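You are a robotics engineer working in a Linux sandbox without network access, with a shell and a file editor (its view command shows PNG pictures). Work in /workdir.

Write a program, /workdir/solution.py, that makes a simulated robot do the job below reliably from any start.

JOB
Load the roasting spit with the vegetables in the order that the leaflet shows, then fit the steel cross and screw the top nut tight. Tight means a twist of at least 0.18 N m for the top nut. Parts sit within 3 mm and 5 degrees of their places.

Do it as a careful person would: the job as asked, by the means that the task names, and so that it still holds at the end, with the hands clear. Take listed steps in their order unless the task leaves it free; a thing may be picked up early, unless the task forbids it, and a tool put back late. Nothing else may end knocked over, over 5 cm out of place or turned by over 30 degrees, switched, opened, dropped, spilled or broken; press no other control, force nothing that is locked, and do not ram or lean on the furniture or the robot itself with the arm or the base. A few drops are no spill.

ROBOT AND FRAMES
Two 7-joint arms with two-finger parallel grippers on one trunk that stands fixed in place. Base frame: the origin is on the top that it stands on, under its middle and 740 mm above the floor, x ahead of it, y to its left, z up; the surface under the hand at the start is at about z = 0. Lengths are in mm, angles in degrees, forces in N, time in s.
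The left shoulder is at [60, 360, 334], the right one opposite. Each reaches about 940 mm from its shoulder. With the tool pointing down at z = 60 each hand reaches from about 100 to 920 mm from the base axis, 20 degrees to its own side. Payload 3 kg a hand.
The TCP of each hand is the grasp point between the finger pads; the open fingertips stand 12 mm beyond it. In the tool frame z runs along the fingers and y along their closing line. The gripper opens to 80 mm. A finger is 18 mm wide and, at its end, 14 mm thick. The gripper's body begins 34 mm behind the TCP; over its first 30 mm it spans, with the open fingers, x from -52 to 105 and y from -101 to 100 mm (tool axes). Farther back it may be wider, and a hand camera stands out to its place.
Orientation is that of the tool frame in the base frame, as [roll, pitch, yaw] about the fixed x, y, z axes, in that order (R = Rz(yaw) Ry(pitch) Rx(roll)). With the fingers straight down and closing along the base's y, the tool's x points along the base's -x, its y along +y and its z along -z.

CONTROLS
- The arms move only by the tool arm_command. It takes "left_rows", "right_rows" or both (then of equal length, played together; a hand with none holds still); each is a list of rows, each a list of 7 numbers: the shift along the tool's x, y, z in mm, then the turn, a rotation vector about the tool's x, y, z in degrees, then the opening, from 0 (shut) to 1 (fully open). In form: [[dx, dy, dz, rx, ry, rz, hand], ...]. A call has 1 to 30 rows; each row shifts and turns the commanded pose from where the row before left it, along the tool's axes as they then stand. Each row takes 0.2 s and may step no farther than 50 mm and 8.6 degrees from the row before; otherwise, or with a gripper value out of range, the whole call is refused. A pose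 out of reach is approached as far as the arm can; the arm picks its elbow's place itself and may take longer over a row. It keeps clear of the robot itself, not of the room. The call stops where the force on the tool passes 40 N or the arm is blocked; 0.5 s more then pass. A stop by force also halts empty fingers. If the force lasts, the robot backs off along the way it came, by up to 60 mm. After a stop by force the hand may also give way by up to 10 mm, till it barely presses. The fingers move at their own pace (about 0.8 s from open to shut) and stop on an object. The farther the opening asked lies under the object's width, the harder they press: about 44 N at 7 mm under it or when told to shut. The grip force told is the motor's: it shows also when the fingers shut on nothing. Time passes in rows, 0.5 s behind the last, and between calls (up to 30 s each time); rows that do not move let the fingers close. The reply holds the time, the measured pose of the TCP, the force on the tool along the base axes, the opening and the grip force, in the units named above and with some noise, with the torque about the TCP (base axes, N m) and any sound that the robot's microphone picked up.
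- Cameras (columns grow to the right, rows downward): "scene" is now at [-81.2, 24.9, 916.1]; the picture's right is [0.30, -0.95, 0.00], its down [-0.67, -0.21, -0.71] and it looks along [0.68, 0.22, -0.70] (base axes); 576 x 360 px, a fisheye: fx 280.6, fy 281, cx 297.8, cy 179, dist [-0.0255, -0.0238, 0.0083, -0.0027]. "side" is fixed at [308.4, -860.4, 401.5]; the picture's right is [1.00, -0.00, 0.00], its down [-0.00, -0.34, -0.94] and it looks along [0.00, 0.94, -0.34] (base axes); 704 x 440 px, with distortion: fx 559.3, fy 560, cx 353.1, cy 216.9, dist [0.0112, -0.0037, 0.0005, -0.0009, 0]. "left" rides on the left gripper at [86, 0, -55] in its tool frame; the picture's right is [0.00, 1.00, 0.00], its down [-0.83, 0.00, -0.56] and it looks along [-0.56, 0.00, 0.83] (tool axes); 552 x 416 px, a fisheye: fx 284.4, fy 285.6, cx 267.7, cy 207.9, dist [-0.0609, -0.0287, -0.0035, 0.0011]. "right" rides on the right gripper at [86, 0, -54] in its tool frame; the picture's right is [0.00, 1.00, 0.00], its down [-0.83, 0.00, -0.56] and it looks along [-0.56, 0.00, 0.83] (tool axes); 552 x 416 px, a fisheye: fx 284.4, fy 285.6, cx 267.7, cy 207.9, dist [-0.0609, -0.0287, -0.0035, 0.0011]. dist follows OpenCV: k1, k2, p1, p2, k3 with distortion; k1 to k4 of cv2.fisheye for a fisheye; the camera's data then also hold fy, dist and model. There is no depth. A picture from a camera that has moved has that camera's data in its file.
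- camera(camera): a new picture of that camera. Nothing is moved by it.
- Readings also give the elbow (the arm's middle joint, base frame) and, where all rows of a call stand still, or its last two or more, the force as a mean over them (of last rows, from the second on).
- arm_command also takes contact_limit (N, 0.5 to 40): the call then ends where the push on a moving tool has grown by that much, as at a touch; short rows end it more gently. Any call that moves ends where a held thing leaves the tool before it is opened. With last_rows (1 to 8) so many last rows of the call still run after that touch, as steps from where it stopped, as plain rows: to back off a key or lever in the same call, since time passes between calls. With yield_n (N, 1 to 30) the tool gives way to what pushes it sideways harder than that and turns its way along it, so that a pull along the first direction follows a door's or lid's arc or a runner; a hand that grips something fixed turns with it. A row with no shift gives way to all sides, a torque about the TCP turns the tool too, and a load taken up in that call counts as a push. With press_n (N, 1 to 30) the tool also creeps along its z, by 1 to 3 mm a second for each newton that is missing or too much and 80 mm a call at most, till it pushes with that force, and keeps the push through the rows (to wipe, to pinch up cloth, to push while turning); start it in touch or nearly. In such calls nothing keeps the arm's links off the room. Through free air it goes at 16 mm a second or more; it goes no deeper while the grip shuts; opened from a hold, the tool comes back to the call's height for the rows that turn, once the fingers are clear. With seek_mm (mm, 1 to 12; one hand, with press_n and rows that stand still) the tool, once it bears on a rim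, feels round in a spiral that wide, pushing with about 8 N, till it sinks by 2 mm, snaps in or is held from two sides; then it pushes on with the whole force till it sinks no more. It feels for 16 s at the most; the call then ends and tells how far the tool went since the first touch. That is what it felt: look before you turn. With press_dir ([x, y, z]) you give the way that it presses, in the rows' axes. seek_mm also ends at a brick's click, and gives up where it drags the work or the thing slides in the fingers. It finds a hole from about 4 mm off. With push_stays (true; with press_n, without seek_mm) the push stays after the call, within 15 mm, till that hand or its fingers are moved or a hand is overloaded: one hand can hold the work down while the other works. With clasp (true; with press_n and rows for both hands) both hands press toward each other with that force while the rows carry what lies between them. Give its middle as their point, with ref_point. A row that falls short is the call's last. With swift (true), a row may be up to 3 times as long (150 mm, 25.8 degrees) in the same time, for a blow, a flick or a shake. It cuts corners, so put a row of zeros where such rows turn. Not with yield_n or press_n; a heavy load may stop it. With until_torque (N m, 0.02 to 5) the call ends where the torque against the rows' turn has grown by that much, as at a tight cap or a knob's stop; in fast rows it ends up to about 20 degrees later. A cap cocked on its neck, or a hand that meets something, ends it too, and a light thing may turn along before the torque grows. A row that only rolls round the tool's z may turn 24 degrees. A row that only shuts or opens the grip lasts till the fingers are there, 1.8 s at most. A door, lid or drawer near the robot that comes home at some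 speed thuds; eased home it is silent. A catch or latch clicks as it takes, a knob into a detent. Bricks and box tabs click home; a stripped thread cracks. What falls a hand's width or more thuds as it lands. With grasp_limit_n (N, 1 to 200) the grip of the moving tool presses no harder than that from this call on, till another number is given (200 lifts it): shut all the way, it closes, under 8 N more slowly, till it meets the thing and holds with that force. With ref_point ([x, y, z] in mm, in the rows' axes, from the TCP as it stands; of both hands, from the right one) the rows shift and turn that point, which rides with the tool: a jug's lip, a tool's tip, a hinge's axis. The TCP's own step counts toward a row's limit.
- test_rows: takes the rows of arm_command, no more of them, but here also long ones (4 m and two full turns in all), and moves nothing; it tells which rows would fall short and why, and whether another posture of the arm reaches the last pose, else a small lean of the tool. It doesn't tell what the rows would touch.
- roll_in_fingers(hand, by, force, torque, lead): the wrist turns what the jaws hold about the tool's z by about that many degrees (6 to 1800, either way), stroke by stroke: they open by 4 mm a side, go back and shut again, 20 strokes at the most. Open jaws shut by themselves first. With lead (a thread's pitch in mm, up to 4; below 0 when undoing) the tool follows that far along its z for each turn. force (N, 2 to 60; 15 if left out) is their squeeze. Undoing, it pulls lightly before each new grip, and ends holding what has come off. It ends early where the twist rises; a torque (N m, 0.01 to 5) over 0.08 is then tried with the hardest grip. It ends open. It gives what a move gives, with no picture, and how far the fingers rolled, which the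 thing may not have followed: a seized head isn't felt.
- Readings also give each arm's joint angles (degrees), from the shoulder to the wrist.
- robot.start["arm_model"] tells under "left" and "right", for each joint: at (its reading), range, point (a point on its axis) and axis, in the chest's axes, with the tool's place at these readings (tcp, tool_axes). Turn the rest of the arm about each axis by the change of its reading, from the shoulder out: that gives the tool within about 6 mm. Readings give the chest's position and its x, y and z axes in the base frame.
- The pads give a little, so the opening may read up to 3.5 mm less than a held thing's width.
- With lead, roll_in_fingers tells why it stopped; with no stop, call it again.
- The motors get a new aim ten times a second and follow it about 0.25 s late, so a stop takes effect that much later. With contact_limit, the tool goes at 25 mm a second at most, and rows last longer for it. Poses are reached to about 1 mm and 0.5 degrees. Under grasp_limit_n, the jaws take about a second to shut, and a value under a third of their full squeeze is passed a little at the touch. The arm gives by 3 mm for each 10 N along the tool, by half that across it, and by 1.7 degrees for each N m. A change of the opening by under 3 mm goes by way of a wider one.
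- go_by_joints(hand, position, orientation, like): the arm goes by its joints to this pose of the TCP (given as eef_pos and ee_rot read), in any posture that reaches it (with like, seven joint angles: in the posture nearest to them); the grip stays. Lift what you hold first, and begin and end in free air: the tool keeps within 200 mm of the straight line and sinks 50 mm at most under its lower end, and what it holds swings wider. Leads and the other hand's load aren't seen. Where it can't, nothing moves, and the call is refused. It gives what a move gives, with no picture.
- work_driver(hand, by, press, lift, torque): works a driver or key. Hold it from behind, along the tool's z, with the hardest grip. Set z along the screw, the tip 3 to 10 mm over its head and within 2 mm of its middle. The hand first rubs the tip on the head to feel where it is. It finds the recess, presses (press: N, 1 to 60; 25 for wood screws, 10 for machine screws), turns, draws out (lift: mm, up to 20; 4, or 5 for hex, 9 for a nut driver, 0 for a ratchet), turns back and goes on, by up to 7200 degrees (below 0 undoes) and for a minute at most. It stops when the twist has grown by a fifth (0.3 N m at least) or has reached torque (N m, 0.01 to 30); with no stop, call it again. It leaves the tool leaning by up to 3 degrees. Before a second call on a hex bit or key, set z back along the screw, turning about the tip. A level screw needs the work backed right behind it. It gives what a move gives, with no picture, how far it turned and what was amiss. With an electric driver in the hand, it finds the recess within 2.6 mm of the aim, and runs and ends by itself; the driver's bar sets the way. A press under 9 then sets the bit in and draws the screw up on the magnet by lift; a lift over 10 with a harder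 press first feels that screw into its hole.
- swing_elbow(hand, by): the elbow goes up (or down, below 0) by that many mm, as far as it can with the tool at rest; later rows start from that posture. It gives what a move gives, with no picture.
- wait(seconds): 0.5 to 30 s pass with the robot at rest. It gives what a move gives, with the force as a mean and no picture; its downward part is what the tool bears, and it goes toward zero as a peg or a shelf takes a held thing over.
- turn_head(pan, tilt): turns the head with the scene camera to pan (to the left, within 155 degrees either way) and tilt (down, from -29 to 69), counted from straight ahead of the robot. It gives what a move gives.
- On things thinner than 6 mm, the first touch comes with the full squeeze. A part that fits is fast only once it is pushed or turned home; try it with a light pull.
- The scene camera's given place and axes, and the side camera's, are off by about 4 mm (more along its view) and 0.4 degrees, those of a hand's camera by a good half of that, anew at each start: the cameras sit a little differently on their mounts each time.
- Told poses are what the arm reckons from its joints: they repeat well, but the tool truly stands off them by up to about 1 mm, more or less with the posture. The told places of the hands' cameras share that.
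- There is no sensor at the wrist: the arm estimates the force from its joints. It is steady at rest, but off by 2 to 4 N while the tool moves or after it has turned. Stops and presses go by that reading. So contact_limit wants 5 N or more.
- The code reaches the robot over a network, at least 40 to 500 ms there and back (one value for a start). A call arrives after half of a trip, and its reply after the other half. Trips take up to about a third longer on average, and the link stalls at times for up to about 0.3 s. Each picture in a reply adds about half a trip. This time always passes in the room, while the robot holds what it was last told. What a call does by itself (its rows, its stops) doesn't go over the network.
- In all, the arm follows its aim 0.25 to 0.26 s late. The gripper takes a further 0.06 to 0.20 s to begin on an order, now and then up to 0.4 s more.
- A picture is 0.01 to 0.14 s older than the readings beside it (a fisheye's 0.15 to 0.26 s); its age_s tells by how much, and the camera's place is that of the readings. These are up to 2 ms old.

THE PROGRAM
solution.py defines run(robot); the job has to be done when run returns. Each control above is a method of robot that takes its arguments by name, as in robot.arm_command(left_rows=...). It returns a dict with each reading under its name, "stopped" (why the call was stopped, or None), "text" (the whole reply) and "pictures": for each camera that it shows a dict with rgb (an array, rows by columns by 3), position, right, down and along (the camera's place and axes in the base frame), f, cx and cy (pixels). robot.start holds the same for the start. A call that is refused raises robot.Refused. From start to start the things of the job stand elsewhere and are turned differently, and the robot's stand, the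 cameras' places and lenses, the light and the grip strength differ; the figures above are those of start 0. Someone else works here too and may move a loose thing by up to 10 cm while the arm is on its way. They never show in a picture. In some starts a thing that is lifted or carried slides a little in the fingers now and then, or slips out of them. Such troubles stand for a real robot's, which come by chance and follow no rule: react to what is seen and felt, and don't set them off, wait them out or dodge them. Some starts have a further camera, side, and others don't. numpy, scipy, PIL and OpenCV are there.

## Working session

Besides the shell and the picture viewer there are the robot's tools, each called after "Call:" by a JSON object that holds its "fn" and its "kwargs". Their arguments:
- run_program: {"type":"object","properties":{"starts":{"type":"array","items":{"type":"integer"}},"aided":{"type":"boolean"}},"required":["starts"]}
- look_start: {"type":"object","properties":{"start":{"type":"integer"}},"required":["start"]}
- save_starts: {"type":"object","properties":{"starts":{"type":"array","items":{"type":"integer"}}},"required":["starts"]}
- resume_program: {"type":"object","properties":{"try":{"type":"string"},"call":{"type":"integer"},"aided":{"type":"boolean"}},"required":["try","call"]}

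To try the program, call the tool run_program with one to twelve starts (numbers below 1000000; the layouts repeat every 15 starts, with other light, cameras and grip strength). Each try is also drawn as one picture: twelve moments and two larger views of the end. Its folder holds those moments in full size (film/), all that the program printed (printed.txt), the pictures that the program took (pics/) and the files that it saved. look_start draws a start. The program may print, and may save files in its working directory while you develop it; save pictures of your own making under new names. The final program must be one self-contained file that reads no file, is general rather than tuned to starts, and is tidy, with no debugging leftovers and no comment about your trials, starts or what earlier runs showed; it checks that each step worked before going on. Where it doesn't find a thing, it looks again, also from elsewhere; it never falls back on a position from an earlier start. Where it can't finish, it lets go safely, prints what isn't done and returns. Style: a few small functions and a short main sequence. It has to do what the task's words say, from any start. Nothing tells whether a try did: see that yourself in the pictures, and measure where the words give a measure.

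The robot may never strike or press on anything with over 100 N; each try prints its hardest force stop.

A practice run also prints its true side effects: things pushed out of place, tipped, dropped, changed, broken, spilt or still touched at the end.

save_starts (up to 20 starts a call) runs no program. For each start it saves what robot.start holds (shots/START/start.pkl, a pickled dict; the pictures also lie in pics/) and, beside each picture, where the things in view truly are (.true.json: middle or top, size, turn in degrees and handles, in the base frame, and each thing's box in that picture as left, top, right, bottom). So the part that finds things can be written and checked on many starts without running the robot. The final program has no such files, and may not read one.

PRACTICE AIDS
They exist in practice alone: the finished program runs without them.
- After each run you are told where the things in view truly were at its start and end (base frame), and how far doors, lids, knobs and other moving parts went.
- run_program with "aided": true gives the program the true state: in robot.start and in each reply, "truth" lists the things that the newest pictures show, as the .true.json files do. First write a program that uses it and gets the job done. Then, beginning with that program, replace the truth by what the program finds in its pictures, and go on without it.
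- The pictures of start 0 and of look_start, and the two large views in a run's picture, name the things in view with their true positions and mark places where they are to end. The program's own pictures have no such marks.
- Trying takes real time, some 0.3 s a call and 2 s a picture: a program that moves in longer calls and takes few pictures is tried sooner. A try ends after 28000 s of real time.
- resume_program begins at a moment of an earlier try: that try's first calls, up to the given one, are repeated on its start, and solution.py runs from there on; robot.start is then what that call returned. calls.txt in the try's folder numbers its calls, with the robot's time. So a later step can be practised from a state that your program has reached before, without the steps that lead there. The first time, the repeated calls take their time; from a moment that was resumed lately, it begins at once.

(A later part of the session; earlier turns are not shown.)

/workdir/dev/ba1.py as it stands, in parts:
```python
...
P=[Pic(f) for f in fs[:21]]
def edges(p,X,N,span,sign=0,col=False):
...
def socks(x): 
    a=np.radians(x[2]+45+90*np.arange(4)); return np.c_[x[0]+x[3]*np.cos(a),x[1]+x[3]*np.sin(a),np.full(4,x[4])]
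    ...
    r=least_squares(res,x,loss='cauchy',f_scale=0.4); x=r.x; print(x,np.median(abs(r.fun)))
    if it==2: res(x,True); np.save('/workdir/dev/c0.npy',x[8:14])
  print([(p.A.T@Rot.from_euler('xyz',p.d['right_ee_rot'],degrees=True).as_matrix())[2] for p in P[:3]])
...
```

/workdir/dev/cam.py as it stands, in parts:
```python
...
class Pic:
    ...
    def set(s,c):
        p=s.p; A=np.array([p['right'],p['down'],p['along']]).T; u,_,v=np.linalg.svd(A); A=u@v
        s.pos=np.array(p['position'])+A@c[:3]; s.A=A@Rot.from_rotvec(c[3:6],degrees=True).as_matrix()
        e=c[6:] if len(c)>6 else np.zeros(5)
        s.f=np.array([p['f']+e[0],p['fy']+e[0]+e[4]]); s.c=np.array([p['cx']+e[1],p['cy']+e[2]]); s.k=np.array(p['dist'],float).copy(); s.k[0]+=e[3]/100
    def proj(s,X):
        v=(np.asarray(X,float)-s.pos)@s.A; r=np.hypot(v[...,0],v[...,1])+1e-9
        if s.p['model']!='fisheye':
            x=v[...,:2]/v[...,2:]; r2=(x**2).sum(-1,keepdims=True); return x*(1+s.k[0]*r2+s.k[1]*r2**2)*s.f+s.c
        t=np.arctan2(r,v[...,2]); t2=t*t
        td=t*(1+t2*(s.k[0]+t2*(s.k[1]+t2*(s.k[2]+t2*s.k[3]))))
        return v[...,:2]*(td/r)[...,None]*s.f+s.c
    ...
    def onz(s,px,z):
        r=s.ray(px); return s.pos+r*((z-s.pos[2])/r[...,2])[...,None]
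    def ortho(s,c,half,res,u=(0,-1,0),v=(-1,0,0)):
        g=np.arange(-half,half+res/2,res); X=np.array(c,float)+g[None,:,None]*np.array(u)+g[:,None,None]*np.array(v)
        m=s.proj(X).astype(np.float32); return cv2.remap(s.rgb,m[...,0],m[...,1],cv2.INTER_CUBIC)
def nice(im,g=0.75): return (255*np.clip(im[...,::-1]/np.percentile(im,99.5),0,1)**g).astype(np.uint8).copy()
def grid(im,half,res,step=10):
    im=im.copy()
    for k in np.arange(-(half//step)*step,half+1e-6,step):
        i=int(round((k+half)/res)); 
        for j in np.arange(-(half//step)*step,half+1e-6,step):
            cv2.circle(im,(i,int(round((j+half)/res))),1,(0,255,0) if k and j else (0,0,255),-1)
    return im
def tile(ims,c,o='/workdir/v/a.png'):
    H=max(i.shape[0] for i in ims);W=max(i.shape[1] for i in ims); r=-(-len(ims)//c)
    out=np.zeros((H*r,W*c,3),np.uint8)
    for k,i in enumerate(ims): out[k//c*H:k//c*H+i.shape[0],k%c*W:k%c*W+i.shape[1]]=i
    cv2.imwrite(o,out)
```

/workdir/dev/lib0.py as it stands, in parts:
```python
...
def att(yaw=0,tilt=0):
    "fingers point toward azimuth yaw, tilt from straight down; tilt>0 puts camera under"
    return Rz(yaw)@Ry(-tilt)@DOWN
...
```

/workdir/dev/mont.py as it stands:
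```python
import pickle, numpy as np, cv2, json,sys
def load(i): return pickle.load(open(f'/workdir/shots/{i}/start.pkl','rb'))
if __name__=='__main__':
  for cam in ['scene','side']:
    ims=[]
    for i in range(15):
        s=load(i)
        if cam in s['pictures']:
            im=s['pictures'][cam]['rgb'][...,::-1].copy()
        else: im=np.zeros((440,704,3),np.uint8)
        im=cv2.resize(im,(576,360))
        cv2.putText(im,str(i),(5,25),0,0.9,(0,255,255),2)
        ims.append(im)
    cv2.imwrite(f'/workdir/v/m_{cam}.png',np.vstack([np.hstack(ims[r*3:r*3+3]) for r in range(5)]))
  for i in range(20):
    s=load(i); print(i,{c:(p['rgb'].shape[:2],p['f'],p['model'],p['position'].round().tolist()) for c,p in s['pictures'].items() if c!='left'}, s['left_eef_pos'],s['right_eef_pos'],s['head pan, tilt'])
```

```bash
cd /workdir; python3 - <<'E'
import sys; sys.path.insert(0,'/workdir/dev')
from cam import *
from mont import load
C=np.array([85.7,0,-55.0])
for f in sorted(glob.glob('runs/00[23]_start0/s_0*.pkl')):
    p=Pic(f); h=p.d['cam']
    if h not in('left','right'): continue
    R=Rot.from_euler('xyz',p.d[h+'_ee_rot'],degrees=True).as_matrix(); t=np.array(p.d[h+'_eef_pos'])
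    print(f[-22:],h,t,p.pos-t-R@C,Rot.from_matrix(R.T@p.A).as_euler('xyz',degrees=True),p.d[h+'_joint angles'])
for i in range(20):
    s=load(i)
    for h in('left','right'):
        p=Pic(s['pictures'][h]); R=Rot.from_euler('xyz',s[h+'_ee_rot'],degrees=True).as_matrix(); t=np.array(s[h+'_eef_pos'])
        m=np.array(s['chest position'])+np.array(s['arm_model'][h]['tcp'])@np.array(s['chest axes'])
        print(i,h,t,p.pos-t-R@C,m-t,Rot.from_matrix(R.T@p.A).as_euler('xyz',degrees=True))
E
```

```text
_start0/s_000_leaf.pkl right [ 519.7 -100.3  250.6] [0.01 0.76 0.19] [-34.3   -0.13  90.06] [29.9, -0.8, 0.4, 135.1, -7.9, 37.5, 36.1]
_start0/s_001_leaf.pkl right [530.5  59.2 198.9] [0.08 0.76 0.42] [-34.28  -0.03  90.05] [36.7, 21.3, 6.0, 111.1, -8.2, 44.6, 48.0]
_start0/s_002_leaf.pkl right [520.   41.3 150. ] [0.29 0.65 0.15] [-34.24  -0.01  90.04] [34.2, 24.4, 7.1, 114.1, -4.7, 41.6, 44.3]
2_start0/s_003_pan.pkl right [300.4 -10.9 229.7] [0.2  0.65 0.15] [-34.19  -0.08  90.  ] [39.0, -12.9, 16.8, 149.3, 5.4, 43.1, 51.6]
2_start0/s_004_pan.pkl right [379.9  -9.1 220. ] [ 0.14  0.83 -0.11] [-34.38  -0.03  90.03] [34.2, 4.4, 9.0, 129.0, 14.5, 62.5, 34.4]
_start0/s_005_rack.pkl right [ 427.1 -395.8  199.7] [0.4  0.99 0.65] [-34.28  -0.12  89.98] [10.5, -18.7, -17.7, 160.1, -8.5, 38.3, 0.5]
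_start0/s_006_rack.pkl right [ 424.7 -289.4  199.6] [0.2  1.16 0.5 ] [-34.29   0.07  89.97] [17.7, -17.6, -7.3, 159.8, -4.0, 37.8, 14.0]
start0/s_007_cross.pkl right [ 330.2 -239.8  200.2] [0.25 0.41 0.41] [-34.11   0.07  89.98] [25.4, -27.9, -3.4, 166.5, 2.5, 50.3, 20.8]
2_start0/s_008_veg.pkl left [360.  239.7 150. ] [-1.22  0.41  0.4 ] [-34.26  -0.15  90.01] [-0.7, -8.7, 20.5, 156.6, 12.1, 51.4, 10.1]
2_start0/s_009_veg.pkl left [290.3 230.7  80. ] [-1.31  0.26  0.25] [-34.2   -0.04  90.07] [-33.5, -18.3, 84.5, 173.6, 67.5, 19.8, -15.3]
3_start0/s_000_pan.pkl right [277.9 -10.6 216. ] [0.11 0.85 0.15] [-34.32  -0.1   90.02] [43.4, -13.1, 15.0, 151.8, 5.4, 41.1, 54.1]
3_start0/s_001_pan.pkl right [318.5 -30.5 218.6] [0.16 0.75 0.31] [-34.26   0.02  90.04] [39.4, -8.9, 6.4, 146.7, 26.7, 50.6, 56.9]
3_start0/s_002_pan.pkl right [278.8 -12.5 215.1] [ 0.06  0.8  -0.05] [-34.27  -0.08  90.05] [46.1, -13.0, 12.0, 152.2, 4.3, 40.6, 9.6]
3_start0/s_003_pan.pkl right [281.6  24.8 220.8] [0.25 0.47 0.19] [-34.2   -0.02  90.01] [49.0, -4.1, 12.6, 139.6, -5.0, 53.1, -25.1]
3_start0/s_004_pan.pkl right [285.5 -13.  215.5] [-0.24  0.82  0.45] [-34.1   -0.05  90.04] [55.1, -12.2, 2.0, 151.5, 0.5, 41.0, -78.6]
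3_start0/s_005_pan.pkl right [286.4  -9.6 214.7] [-0.1   0.55  0.05] [-34.15   0.08  90.09] [59.5, -11.7, -2.5, 151.2, -0.6, 40.5, -122.3]
3_start0/s_006_pan.pkl right [284.6  -7.2 214.6] [-0.06  0.66  0.  ] [-34.2    0.08  90.03] [64.0, -11.5, -6.6, 151.0, -1.9, 40.5, -166.2]
3_start0/s_007_pan.pkl right [312.7 -41.3 214.8] [0.09 0.89 0.3 ] [-34.14   0.    90.03] [50.2, -13.4, 1.4, 153.0, 0.5, 40.5, -84.0]
3_start0/s_008_pan.pkl right [211.6 -80.7 217.3] [0.01 0.83 0.5 ] [-34.22  -0.04  89.99] [14.3, -76.7, 71.5, 173.7, 79.2, 60.5, -28.0]
3_start0/s_009_pan.pkl right [326.3  32.9 319.1] [-0.36  0.45  0.22] [-34.28  -0.11  90.02] [-44.5, -46.2, 81.7, 114.9, 39.3, 97.0, -22.6]
_start0/s_010_post.pkl right [281.7 -60.9 170.7] [ 0.41  0.82 -0.49] [-34.33  -0.04  89.99] [-7.5, -33.3, 67.8, 162.9, 78.8, 40.4, -96.5]
art0/s_011_panside.pkl right [ 282.5 -130.1   79.7] [0.1  0.86 0.18] [-34.2   -0.18  90.03] [-17.1, 7.0, 69.9, 162.8, 99.3, 5.7, -136.8]
start0/s_012_cross.pkl right [ 322.4 -162.5   88.5] [-0.4   0.88  0.21] [-34.23  -0.02  90.1 ] [-54.3, -34.5, 101.6, 152.6, 43.4, 52.6, -38.9]
start0/s_013_cross.pkl right [ 283.3 -202.6   65.1] [0.14 0.86 0.3 ] [-34.24  -0.08  90.09] [-47.2, -16.6, 103.4, 170.4, 71.1, 17.1, -58.4]
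start0/s_014_cross.pkl right [ 293.1 -207.2   55.3] [-0.1  0.7  0.2] [-34.17  -0.06  90.06] [-65.6, -14.5, 118.8, 168.6, 71.3, 13.5, -106.6]
start0/s_015_cross.pkl right [ 302.5 -202.4   64. ] [-0.41  0.86  0.25] [-34.11  -0.03  90.1 ] [-67.0, -8.8, 115.9, 170.3, 54.1, 9.6, -139.7]
start0/s_016_cross.pkl right [ 323.1 -163.5   89.5] [-0.02  0.71  0.2 ] [-34.27  -0.01  90.09] [-52.0, -43.6, 100.2, 151.6, 51.1, 58.8, -44.2]
3_start0/s_017_nut.pkl right [ 305.3 -308.5  159.1] [-0.23  0.66  0.02] [-34.28  -0.02  90.07] [-55.3, -47.2, 77.5, 159.2, 38.1, 76.1, -40.2]
3_start0/s_018_nut.pkl right [ 233.9 -288.5   81.1] [0.05 0.61 0.22] [-34.22  -0.07  90.05] [-9.5, -91.3, 111.6, 173.8, 81.7, 88.2, -91.5]
3_start0/s_019_nut.pkl right [ 234.3 -288.6   80.6] [0.09 0.5  0.33] [-34.19  -0.1   90.07] [-6.7, -98.5, 114.1, 173.8, 85.2, 95.7, -92.6]
3_start0/s_020_nut.pkl right [ 234.3 -288.6   83.5] [-0.01  0.4   0.23] [-34.18  -0.09  90.09] [-6.7, -98.6, 113.4, 173.9, 84.4, 95.9, -92.8]
_start0/s_021_hand.pkl left [380.3 200.2 269.7] [-1.3  -0.29  0.01] [-34.25  -0.01  89.97] [36.9, -34.7, -26.6, 165.6, 44.2, 43.7, -109.0]
_start0/s_022_hand.pkl left [380.6 129.9 269.9] [-1.49  0.36  1.13] [-34.33   0.08  90.04] [52.0, -29.2, -30.6, 162.9, 66.2, 39.0, -120.5]
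_start0/s_023_hand.pkl left [380.4 130.3 270.4] [-1.13 -0.18  0.29] [-34.22  -0.03  90.1 ] [51.9, -29.3, -30.5, 162.9, 66.1, 39.1, -120.4]
_start0/s_024_hand.pkl left [380.4 130.3 270.4] [-1.13 -0.14  0.13] [-34.31  -0.03  90.1 ] [51.9, -29.3, -30.5, 162.9, 66.1, 39.1, -120.4]
_start0/s_025_fing.pkl right [380.   29.7 299.7] [-0.01  0.7   0.15] [-34.24  -0.04  90.22] [-40.0, -48.2, 78.1, 126.0, 49.0, 74.3, -74.9]
0 left [445.7 469.3 252.2] [-1.1   0.1  -0.05] [ 0.09  0.01 -0.1 ] [-34.29  -0.06  90.  ]
0 right [555.9  63.9 291.2] [0.1 1.  0. ] [ 0.21  0.29 -0.1 ] [-34.3   -0.01  90.04]
1 left [455.6 493.6 302.5] [ 0.3 -1.1  0. ] [-0.2   0.21 -0.1 ] [-34.17   0.04  90.09]
1 right [578.7  58.6 328.7] [-0.6 -0.1  0.2] [-0.09  0.28  0.1 ] [-34.19   0.06  90.1 ]
2 left [471.6 478.2 327.4] [0.3 1.1 0.2] [-0.1   0.21  0.1 ] [-34.2    0.03  89.97]
2 right [594.9  47.5 310.4] [ 0.4 -0.2 -0.1] [-0.09  0.18  0.  ] [-34.24   0.02  89.96]
3 left [426.2 478.6 352.8] [ 0.  -0.8 -0.3] [ 0.1   0.01 -0.1 ] [-34.14  -0.14  90.05]
3 right [549.1  49.  302.4] [-0.4   0.15 -0.1 ] [0.01 0.19 0.1 ] [-34.12  -0.08  90.01]
4 left [327.5 453.9 351.2] [-0.1  1.  -0.1] [0.09 0.13 0.2 ] [-34.12  -0.    90.03]
4 right [569.8  61.8 330. ] [0.5 0.1 0.3] [ 0.11 -0.01  0.2 ] [-34.12   0.01  90.  ]
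5 left [369.  414.7 273.5] [-0.7   0.65 -0.15] [ 0.08 -0.17 -0.1 ] [-34.27  -0.03  89.99]
5 right [554.9  75.3 299. ] [0.2 0.7 0.3] [-0.28  0.09 -0.2 ] [-34.28  -0.    89.97]
6 left [429.7 464.1 286.7] [-0.8   0.75 -0.45] [ 0.  -0.1  0. ] [-34.22  -0.04  90.  ]
6 right [484.6  35.2 268.6] [0.3 0.6 0.1] [-0.1 -0.3  0.3] [-34.22  -0.02  90.04]
7 left [399. 505. 311.] [-0.5  1.1  0.3] [-0.1   0.22  0.3 ] [-34.32  -0.03  89.92]
7 right [594.  101.4 295.6] [0.7 0.4 0.3] [0.12 0.08 0.2 ] [-34.27   0.04  90.  ]
8 left [357.3 488.1 243. ] [ 1.01  0.15 -0.5 ] [-0.    0.03 -0.3 ] [-34.3    0.01  89.87]
8 right [570.7  74.7 344.4] [ 0.4  -0.65  0.2 ] [0.01 0.09 0.  ] [-34.28  -0.03  89.88]
9 left [423.7 500.5 352.5] [-0.4 -1.3  0.2] [0.   0.02 0.2 ] [-34.18  -0.02  89.99]
9 right [557.9  45.  318.4] [-0.6  0.3  0.2] [0.21 0.19 0.  ] [-34.24  -0.05  90.01]
10 left [361.3 472.8 352.7] [ 1.2  -0.55  0.  ] [ 0.19 -0.07  0.  ] [-34.21   0.04  90.  ]
10 right [556.7  58.9 285.3] [-0.3 -0.6  0.3] [0.11 0.19 0.  ] [-34.23   0.05  90.08]
11 left [336.2 448.5 298. ] [-0.    1.1  -0.15] [-0.11  0.03  0.  ] [-34.24  -0.05  89.98]
11 right [517.6  36.5 243.2] [ 0.6 -0.1  0.1] [ 0.01 -0.1   0.  ] [-34.23  -0.05  90.05]
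12 left [376.1 464.  309.4] [ 0.4 -1.1  0.1] [ 0.19 -0.18  0.2 ] [-34.17   0.08  90.03]
12 right [623.4  26.1 258.3] [-0.6  -0.65  0.1 ] [-0.09 -0.02  0.2 ] [-34.19   0.11  90.02]
13 left [415.8 462.2 251.6] [ 1.1 -0.4  0. ] [0.3 0.2 0.1] [-34.22  -0.08  89.92]
13 right [485.3   1.3 258.3] [ 0.1  -0.3  -0.15] [0.1 0.2 0.1] [-34.18  -0.11  89.94]
14 left [381.4 470.1 302.6] [ 0.6  -0.4   0.05] [-0.01  0.12  0.2 ] [-34.25  -0.06  89.94]
14 right [533.4   5.8 310.3] [-0.1  -0.85  0.15] [ 0.   -0.21  0.3 ] [-34.18  -0.01  89.99]
15 left [346.7 400.6 338.5] [ 0.7  -0.9   0.15] [0.18 0.03 0.2 ] [-34.2   -0.01  90.03]
15 right [591.1 116.3 252.3] [-0.7 -0.6  0.5] [0.02 0.08 0.1 ] [-34.22  -0.02  90.07]
16 left [456.9 483.2 352.9] [-0.    0.85 -0.2 ] [ 0.1   0.21 -0.2 ] [-34.2   -0.04  89.99]
16 right [601.   85.1 268.2] [ 0.7  0.1 -0.1] [ 0.02 -0.02 -0.1 ] [-34.15  -0.11  90.02]
17 left [331.3 461.4 290.1] [ 0.9  1.  -0.1] [0.49 0.13 0.  ] [-34.11  -0.07  90.08]
17 right [573.2 105.9 283.7] [ 0.6  0.1 -0.1] [ 0.12  0.09 -0.1 ] [-34.09  -0.07  90.09]
18 left [346.  440.4 283.6] [ 0.1 -1.2  0.1] [ 0.1 -0.2 -0. ] [-34.21  -0.03  89.97]
18 right [483.8  34.9 262.8] [-0.4 -0.2  0.1] [ 0.1  0.1 -0. ] [-34.23   0.01  89.93]
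19 left [456.8 492.8 340.7] [-1.9 -1.  -0.8] [ 0.1  -0.09 -0.1 ] [-34.27  -0.06  89.99]
19 right [620.5  51.4 339.8] [-0.3   0.45  0.3 ] [ 0.31 -0.02  0.1 ] [-34.24  -0.03  90.  ]
```

```bash
cd /workdir; cat > dev/kin.py <<'E'
import sys; sys.path.insert(0,'/workdir/dev')
from lib0 import *
from mont import load
from scipy.optimize import least_squares
S=load(0)
class Arm:
    def __init__(s,h,S=S):
        m=S['arm_model'][h]; A=np.array(S['chest axes']); c=np.array(S['chest position'])
        s.q0=np.array(m['at']); s.rng=np.array(m['range']); s.pt=c+np.array(m['point'])@A; s.ax=np.array(m['axis'])@A; s.ax/=np.linalg.norm(s.ax,axis=1)[:,None]
        s.tcp=c+np.array(m['tcp'])@A; s.R=(np.array(m['tool_axes'])@A).T
    def fk(s,q):
        R=np.eye(3); t=np.zeros(3); pts=[]; axs=[]
        Rs=Rot.from_rotvec(s.ax*(q-s.q0)[:,None],degrees=True).as_matrix()
        for i in range(7):
            pts.append(R@s.pt[i]+t); axs.append(R@s.ax[i])
            t=t+R@(s.pt[i]-Rs[i]@s.pt[i]); R=R@Rs[i]
        return R@s.tcp+t,R@s.R,np.array(pts),np.array(axs)
    def ik(s,p,R,q,q3=None,margin=0):
        def f(q):
            a,b,_,_=s.fk(q); return np.r_[a-p,5*Rot.from_matrix(b@R.T).as_rotvec(degrees=True),0 if q3 is None else q[2]-q3]
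        lo,hi=s.rng[:,0]+margin,s.rng[:,1]-margin
        r=least_squares(f,np.clip(q,lo+.1,hi-.1),bounds=(lo,hi),max_nfev=60); return r.x,np.linalg.norm(r.fun)
if __name__=='__main__':
    a=Arm('left')
    for z in(25,100,200):
      for r in (145,170,200,230,260,290,330):
        out=[]
        for t in(0,-10,-20,-25,-30,-35,-40,-45):
            q,e=a.ik(np.array([60+r,360,z]),att(0,t),np.array([0,-10,0,160,0,50,0.]),0)
            out.append('%4.0f/%3.0f/%3.0f%s'%(q[1],q[3],q[5],'*' if e>1 else ' '))
        print(z,r,*out)
    print()
    for t in (0,-15,-25):
     for r in (145,170,200,230,260):
      for q3 in (0,30,60,90,110,130,150):
        best=min((a.ik(np.array([60+r,360,25]),att(0,t),np.array(s,float),q3) for s in([-40,-20,q3,165,60,20,0],[-20,-80,q3,165,80,80,0])),key=lambda x:x[1])
        if best[1]<1: print(t,r,best[0].round(), a.fk(best[0])[2][3:5].round().tolist())
E
python3 dev/kin.py
```

```text
25 145   13/171/  4*   15/174/  4*   20/174/ 11*   11/174/ 23*   10/174/ 28*    9/174/ 32*   12/171/ 38    14/167/ 43 
25 170   14/167/  2*   14/174/  4*   11/174/ 19*    9/174/ 23*    8/174/ 28    10/170/ 34    13/167/ 40    16/163/ 46 
25 200   16/164/ -0    13/174/  4*    8/174/ 18*    8/172/ 25    10/169/ 31    12/165/ 37    15/162/ 43    18/158/ 49 
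25 230   16/164/ -0    11/174/  5*    9/170/ 21    10/167/ 27    12/164/ 34    14/160/ 40    17/157/ 46    20/153/ 52 
25 260   14/174/ -7*   10/171/  8    11/165/ 23    13/162/ 30    14/159/ 37    17/155/ 43    19/151/ 49    22/148/ 55 
25 290   14/172/ -5    12/166/ 11    13/160/ 26    15/157/ 33    17/153/ 40    19/150/ 46    22/146/ 52    24/142/ 58 
25 330   15/165/ -1    15/160/ 15    17/153/ 30    18/150/ 37    20/146/ 44    22/142/ 50    25/139/ 56    28/135/ 62 
100 145  -10/174/ 31*  -12/174/ 39*  -12/174/ 46*  -12/174/ 49*  -12/174/ 51*  -11/174/ 54*  -10/174/ 57    -6/171/ 60 
100 170  -10/174/ 28*  -12/174/ 37*  -13/174/ 44*  -13/174/ 47*  -12/174/ 50*  -11/173/ 53    -7/170/ 57    -3/166/ 61 
100 200  -10/174/ 25*  -12/174/ 34*  -13/174/ 41*  -13/174/ 45*  -10/171/ 49    -7/168/ 54    -3/165/ 58     1/161/ 63 
100 230   -9/174/ 22*  -12/174/ 31*  -12/173/ 39    -9/170/ 45    -6/166/ 50    -2/163/ 55     1/159/ 60     5/156/ 65 
100 260   -9/174/ 19*  -12/174/ 28*   -8/168/ 40    -5/164/ 45    -2/161/ 51     1/157/ 56     5/154/ 61     8/150/ 67 
100 290   -8/174/ 15*   -7/169/ 28    -3/162/ 41    -1/159/ 47     2/155/ 52     5/152/ 58     8/148/ 63    12/145/ 69 
100 330   -4/169/ 15    -2/162/ 30     2/155/ 43     4/152/ 49     7/148/ 55    10/144/ 61    13/141/ 66    16/137/ 72 
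200 145  -99/174/109*  -51/174/ 75*  -47/174/ 77*  -44/174/ 78*  -42/174/ 80*  -40/174/ 81*  -34/172/ 83   -29/169/ 85 
200 170  -51/174/ 67*  -48/174/ 70*  -44/174/ 73*  -42/174/ 74*  -39/173/ 76   -34/170/ 78   -29/168/ 81   -24/165/ 84 
200 200  -46/174/ 60*  -44/174/ 64*  -41/174/ 68*  -37/172/ 70   -32/168/ 73   -27/165/ 76   -22/163/ 80   -18/160/ 83 
200 230  -42/174/ 53*  -41/174/ 58*  -34/170/ 64   -30/167/ 68   -25/164/ 72   -21/160/ 75   -17/157/ 79   -12/154/ 83 
200 260  -39/174/ 47*  -35/172/ 54   -27/165/ 62   -23/162/ 67   -19/158/ 71   -15/155/ 75   -11/152/ 79    -7/149/ 83 
200 290  -35/174/ 41   -28/167/ 52   -21/160/ 61   -18/157/ 66   -14/153/ 71   -10/150/ 75    -6/147/ 80    -3/144/ 84 
200 330  -26/167/ 39   -20/160/ 50   -14/153/ 61   -11/149/ 66    -7/146/ 71    -4/143/ 76    -0/139/ 81     3/136/ 86 

0 145 [-120.  -15.  150.  174.  135.   10. -103.] [[171.0, 248.0, 620.0], [226.0, 274.0, 232.0]]
0 170 [  12.   16.   -0.  164.  157.   -0. -145.] [[221.0, 326.0, 616.0], [302.0, 310.0, 232.0]]
0 170 [-121.  -16.  150.  172.  126.   10.  -96.] [[175.0, 249.0, 619.0], [240.0, 272.0, 232.0]]
0 200 [  19.   16.   -0.  164.  132.   -0. -112.] [[216.0, 306.0, 616.0], [294.0, 279.0, 232.0]]
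0 200 [-98. -22. 130. 172. 111.  18. -78.] [[146.0, 201.0, 606.0], [241.0, 274.0, 232.0]]
0 200 [-123.  -16.  150.  170.  115.    9.  -88.] [[181.0, 250.0, 617.0], [256.0, 272.0, 232.0]]
0 230 [ 21.  16.  -0. 164. 112.  -0. -91.] [[214.0, 301.0, 616.0], [291.0, 272.0, 232.0]]
0 230 [-102.  -24.  130.  169.  103.   18.  -73.] [[157.0, 201.0, 602.0], [264.0, 276.0, 232.0]]
0 230 [-125.  -17.  150.  167.  105.    9.  -79.] [[187.0, 252.0, 615.0], [273.0, 274.0, 232.0]]
0 260 [ 20.  16.   0. 164.  92.  -0. -72.] [[215.0, 304.0, 616.0], [293.0, 276.0, 232.0]]
0 260 [-15.  16.  30. 171.  60.  -9. -46.] [[222.0, 361.0, 618.0], [259.0, 297.0, 232.0]]
0 260 [-89.  34.  60. 166. -98.  29.  66.] [[137.0, 570.0, 572.0], [284.0, 440.0, 232.0]]
0 260 [-105.  -25.  130.  165.   96.   19.  -68.] [[167.0, 200.0, 598.0], [287.0, 278.0, 232.0]]
0 260 [-128.  -18.  150.  165.   94.    9.  -70.] [[194.0, 254.0, 612.0], [290.0, 277.0, 232.0]]
-15 200 [-86.  25.  60. 172. -72.  30.  47.] [[143.0, 525.0, 603.0], [256.0, 424.0, 240.0]]
-15 200 [-71. -59. 111. 170.  91.  65. -53.] [[39.0, 64.0, 469.0], [262.0, 290.0, 239.0]]
-15 200 [-108.  -17.  130.  173.   61.   21.  -40.] [[165.0, 247.0, 622.0], [249.0, 303.0, 242.0]]
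-15 230 [  0.   9.   0. 173.   0.  13.  -0.] [[189.0, 360.0, 634.0], [259.0, 360.0, 248.0]]
-15 230 [-41.  11.  30. 172. -32.  16.  22.] [[186.0, 415.0, 630.0], [265.0, 392.0, 246.0]]
-15 230 [-83.  27.  60. 167. -67.  32.  45.] [[155.0, 531.0, 596.0], [284.0, 422.0, 241.0]]
-15 230 [-73. -68. 110. 166.  91.  73. -53.] [[46.0, 46.0, 424.0], [293.0, 290.0, 239.0]]
-15 230 [-112.  -18.  130.  169.   55.   23.  -37.] [[174.0, 245.0, 618.0], [276.0, 307.0, 243.0]]
-15 230 [-139.  -11.  150.  172.   32.   16.  -22.] [[186.0, 305.0, 630.0], [265.0, 328.0, 246.0]]
-15 260 [  0.  10.  -0. 168.   0.  16.  -0.] [[198.0, 360.0, 630.0], [289.0, 360.0, 248.0]]
-15 260 [-39.  13.  30. 167. -29.  19.  20.] [[196.0, 417.0, 626.0], [294.0, 390.0, 246.0]]
-15 260 [-80.  31.  60. 163. -65.  35.  44.] [[165.0, 540.0, 585.0], [312.0, 421.0, 241.0]]
-15 260 [-69. -96. 110. 161.  99.  99. -52.] [[19.0, 42.0, 273.0], [321.0, 291.0, 239.0]]
-15 260 [-114.  -21.  130.  165.   51.   26.  -35.] [[184.0, 239.0, 611.0], [304.0, 309.0, 243.0]]
-15 260 [-141.  -13.  150.  167.   29.   19.  -20.] [[196.0, 303.0, 626.0], [294.0, 330.0, 246.0]]
-25 170 [-83.  23.  60. 173. -56.  35.  37.] [[152.0, 510.0, 609.0], [253.0, 412.0, 242.0]]
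-25 200 [  0.   8.   0. 172.   0.  25.  -0.] [[188.0, 360.0, 634.0], [268.0, 360.0, 250.0]]
-25 200 [-37.  10.  30. 172. -18.  26.  12.] [[187.0, 403.0, 632.0], [270.0, 378.0, 249.0]]
-25 200 [-80.  26.  60. 168. -53.  38.  36.] [[162.0, 520.0, 600.0], [283.0, 412.0, 243.0]]
-25 200 [-74. -70. 111. 165.  83.  80. -52.] [[51.0, 44.0, 415.0], [298.0, 291.0, 236.0]]
-25 200 [-116.  -16.  130.  170.   37.   30.  -25.] [[179.0, 262.0, 622.0], [275.0, 323.0, 246.0]]
-25 200 [-143.  -10.  150.  172.   18.   26.  -12.] [[187.0, 317.0, 632.0], [269.0, 342.0, 249.0]]
-25 230 [  0.  10.  -0. 167.   0.  27.  -0.] [[199.0, 360.0, 630.0], [298.0, 360.0, 250.0]]
-25 230 [-36.  13.  30. 167. -18.  29.  12.] [[197.0, 409.0, 627.0], [300.0, 379.0, 249.0]]
-25 230 [-78.  30.  60. 163. -52.  42.  36.] [[171.0, 532.0, 588.0], [313.0, 412.0, 243.0]]
-25 230 [-81. -66. 110. 160.  78.  75. -51.] [[89.0, 51.0, 436.0], [327.0, 292.0, 236.0]]
-25 230 [-117.  -20.  130.  165.   37.   33.  -26.] [[188.0, 251.0, 614.0], [306.0, 322.0, 246.0]]
-25 230 [-144.  -13.  150.  167.   18.   29.  -12.] [[197.0, 312.0, 627.0], [300.0, 341.0, 249.0]]
-25 260 [  0.  13.   0. 162.   0.  30.  -0.] [[210.0, 360.0, 624.0], [328.0, 360.0, 250.0]]
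-25 260 [-36.  15.  30. 161. -18.  32.  13.] [[207.0, 415.0, 620.0], [330.0, 380.0, 249.0]]
-25 260 [-76.  34.  60. 158. -52.  46.  37.] [[181.0, 545.0, 574.0], [344.0, 413.0, 242.0]]
-25 260 [-86. -64. 110. 155.  74.  73. -50.] [[119.0, 59.0, 445.0], [356.0, 293.0, 237.0]]
-25 260 [-119.  -23.  130.  160.   37.   37.  -26.] [[198.0, 239.0, 604.0], [336.0, 321.0, 246.0]]
-25 260 [-144.  -15.  150.  162.   18.   32.  -13.] [[207.0, 305.0, 620.0], [330.0, 340.0, 249.0]]
```

```bash
cd /workdir; cat > dev/ba2.py <<'E'
from ba1 import *
c=np.load('/workdir/dev/c0.npy')
for p in P: p.set(c)
def fitring(views,c0,r0,spans=(6,4,2,1.5),sign=0,fixz=False):
    x=np.r_[c0,r0]
    for sp in spans:
        obs=[]
        for p in views:
            e,m=edges(p,x[:3]+x[3]*U,U,sp,sign); obs.append((p,e[m>0.008]))
        f=lambda x:np.concatenate([np.linalg.norm(p.onz(e,x[2])-x[:3],axis=1)-x[3] for p,e in obs])
        r=least_squares(f,x,loss='cauchy',f_scale=.3); x=r.x
    return x,np.median(abs(r.fun)).round(2)
if __name__=='__main__':
  V=P[11:17]
  print('hubhole',fitring(V,[293,-193,22],4.5,sign=1))
  ims=[]
  for i in(12,13,14,15):
    ims.append(grid(nice(P[i].ortho([293,-193,6],80,.25)),80,.25))
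  tile(ims,2)
  ims=[]
  ims.append(grid(nice(P[10].ortho([282.2,-9.6,160],30,.1,(1,0,0),(0,0,-1))),30,.1,5))
  ims.append(grid(nice(P[11].ortho([282.2,-9.6,20],30,.1,(1,0,0),(0,0,-1))),30,.1,5))
  s=socks([282.24,-9.63,-.73,58,38.2])
  ims.append(grid(nice(P[10].ortho(s[2],15,.05)),15,.05,1))
  ims.append(grid(nice(P[18].ortho([233,-335,22],30,.1)),30,.1,5))
  ims.append(grid(nice(P[11].ortho([293,-193,22],30,.1)),30,.1,5))
  q=Pic('/workdir/runs/002_start0/s_005_rack.pkl',c)
  ims.append(grid(nice(q.ortho([427,-395,169],15,.05),.4),15,.05,1))
  tile(ims,3,'/workdir/v/b.png')
E
cd dev; python3 ba2.py
```

```text
hubhole (array([ 294.92, -191.6 ,   18.9 ,    4.42]), np.float64(0.13))
```

View /workdir/v/a.png

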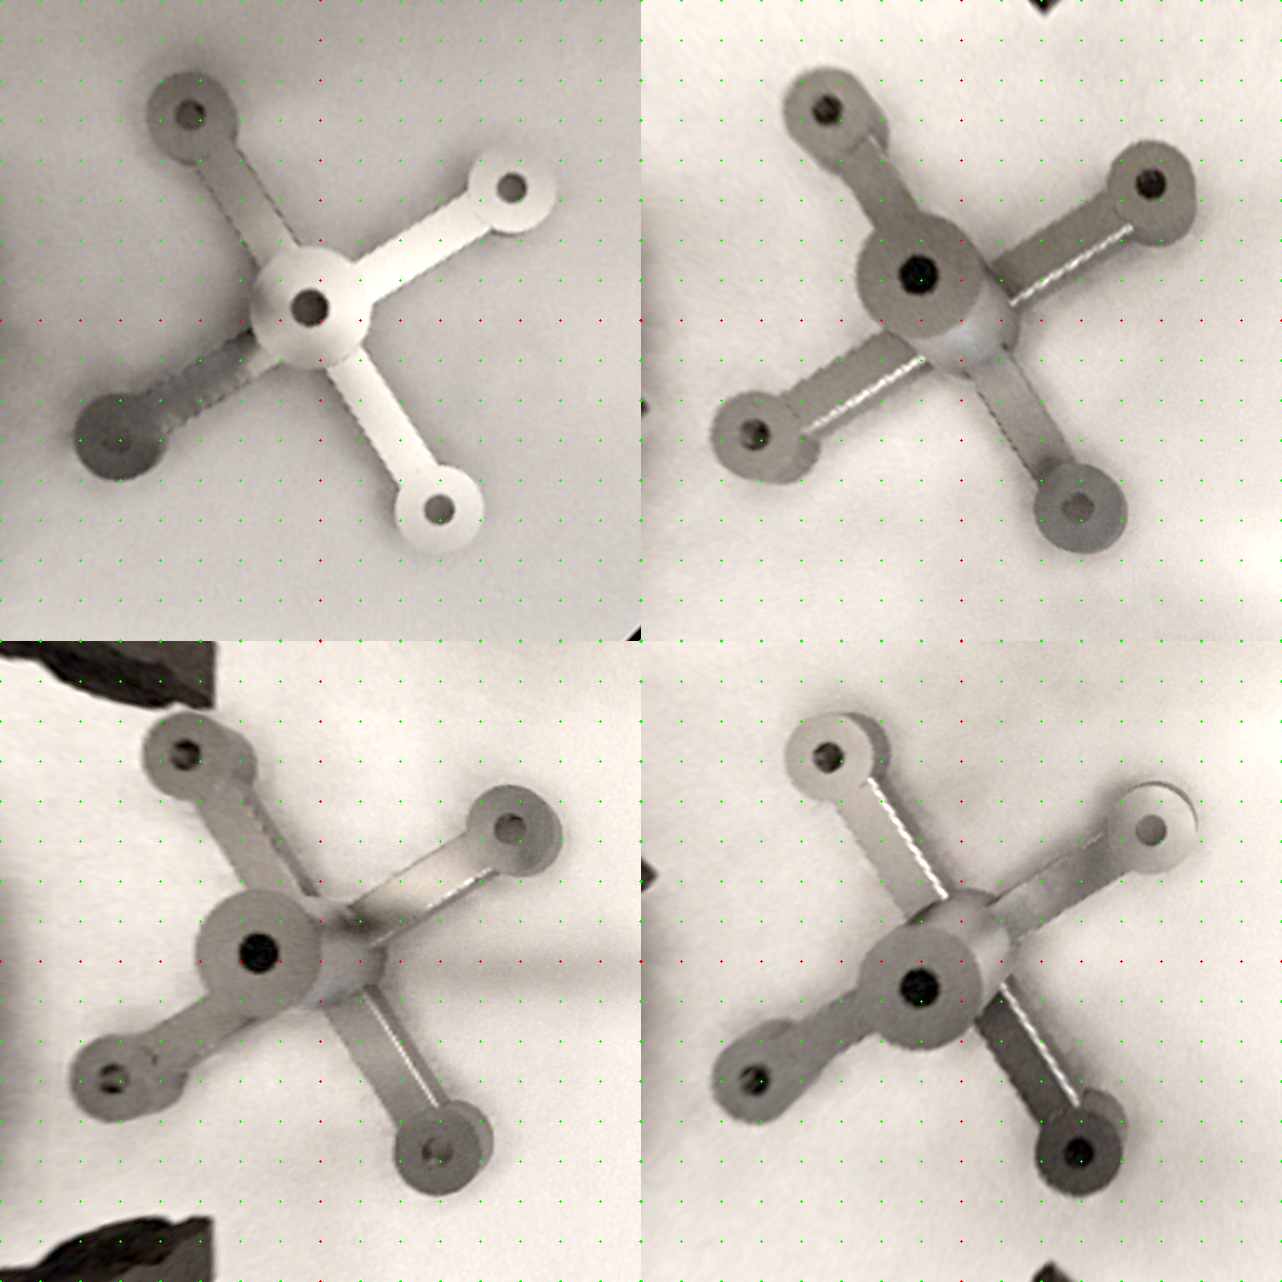

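View /workdir/v/b.png

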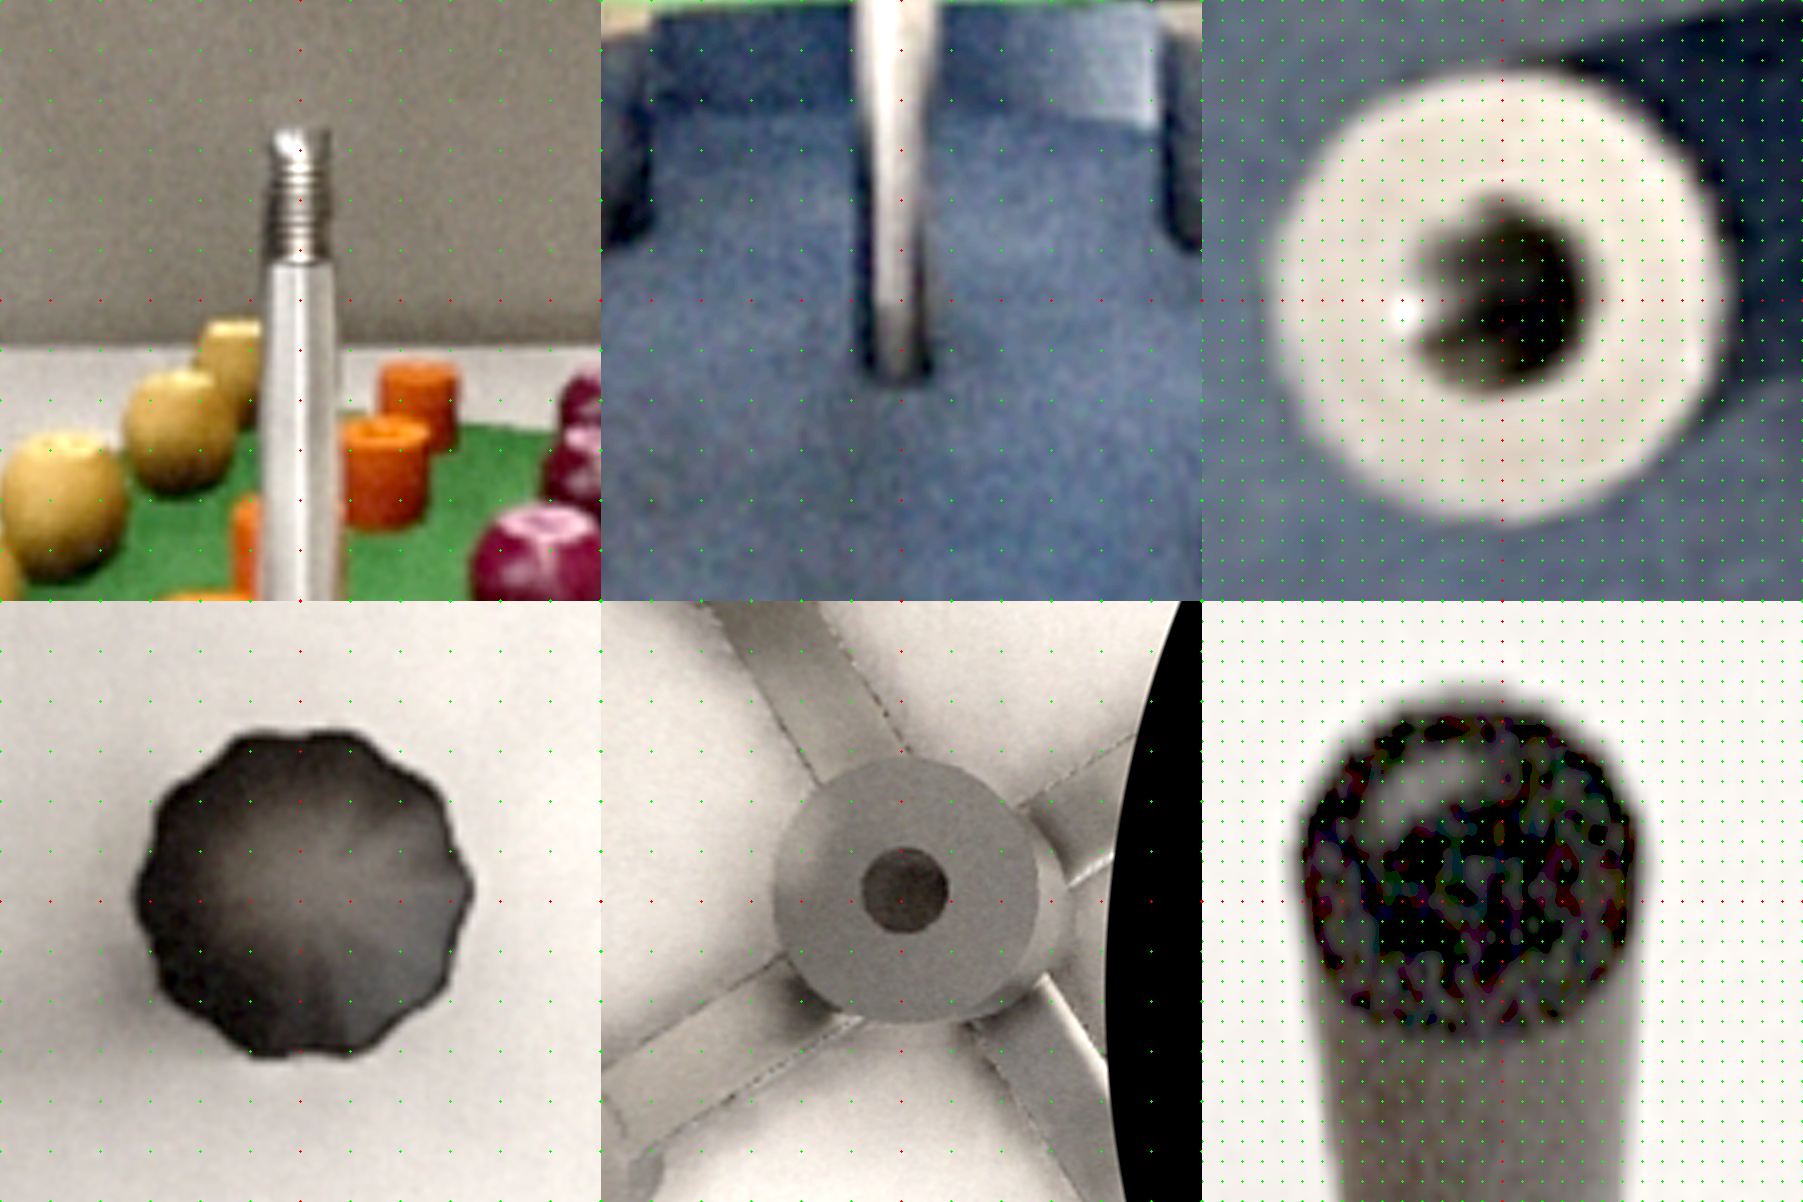

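```bash
cd /workdir; cat > dev/rod.py <<'E'
import sys; sys.path.insert(0,'/workdir/dev')
from cam import *
def rodview(p,a,b,r,span=8,res=.2):
    a=np.array(a,float);b=np.array(b,float)
    n=np.cross(b-a,p.pos-a); n/=np.linalg.norm(n)
    t=np.linspace(0,1,100); u=np.arange(-span-r,span+r+res/2,res)
    X=a+t[:,None,None]*(b-a)+u[None,:,None]*n; m=p.proj(X).astype(np.float32)
    im=cv2.remap(p.rgb.astype(np.float32),m[...,0],m[...,1],cv2.INTER_CUBIC)
    g=np.linalg.norm(np.gradient(cv2.GaussianBlur(im,(0,0),1.5),axis=1),axis=2); k=int(round(2*r/res))
    E=np.sqrt(np.sqrt(g[:,k:]*g[:,:-k])); W=E.shape[1]; i=np.arange(W)
    idx=np.rint(i[:,None,None]*(1-t)+i[None,:,None]*t).astype(int)
    S=E[np.arange(100),idx].mean(2); i0,i1=np.unravel_index(S.argmax(),S.shape)
    v=nice(im); 
    for o in(0,k): cv2.line(v,(int(i0+o),0),(int(i1+o),99),(0,0,255),1)
    return a+n*(i0*res-span),b+n*(i1*res-span),cv2.resize(np.hstack([nice(im),v])[::-1],None,fx=1.5,fy=3)
def rod(ps,a,b,r,ims=[]):
    N=[];d=[]
    for p in ps:
        A,B,v=rodview(p,a,b,r); ims.append(v); n=np.cross(B-A,p.pos-A); n/=np.linalg.norm(n); N.append(n); d.append(n@A)
    N=np.array(N);d=np.array(d)
    return [np.r_[np.linalg.lstsq(N[:,:2],d-N[:,2]*z,rcond=None)[0],z] for z in(a[2],b[2])]
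if __name__=='__main__':
    c=np.load('/workdir/dev/c0.npy')
    ps=[Pic(f,c) for f in sorted(glob.glob('/workdir/runs/002_start0/s_00[356]*.pkl'))]; ims=[]
    for s in[(423,-229),(424,-269),(425,-309),(427,-349)]:
        print(rod(ps,[*s,40],[*s,150],3,ims))
    tile(ims,3)
E
python3 dev/rod.py
```

```text
[array([ 422.08, -226.91,   40.  ]), array([ 424.19, -229.21,  150.  ])]
[array([ 423.64, -267.05,   40.  ]), array([ 425.85, -269.08,  150.  ])]
[array([ 425.16, -306.85,   40.  ]), array([ 427.5 , -309.31,  150.  ])]
[array([ 426.42, -346.99,   40.  ]), array([ 428.92, -349.38,  150.  ])]
```

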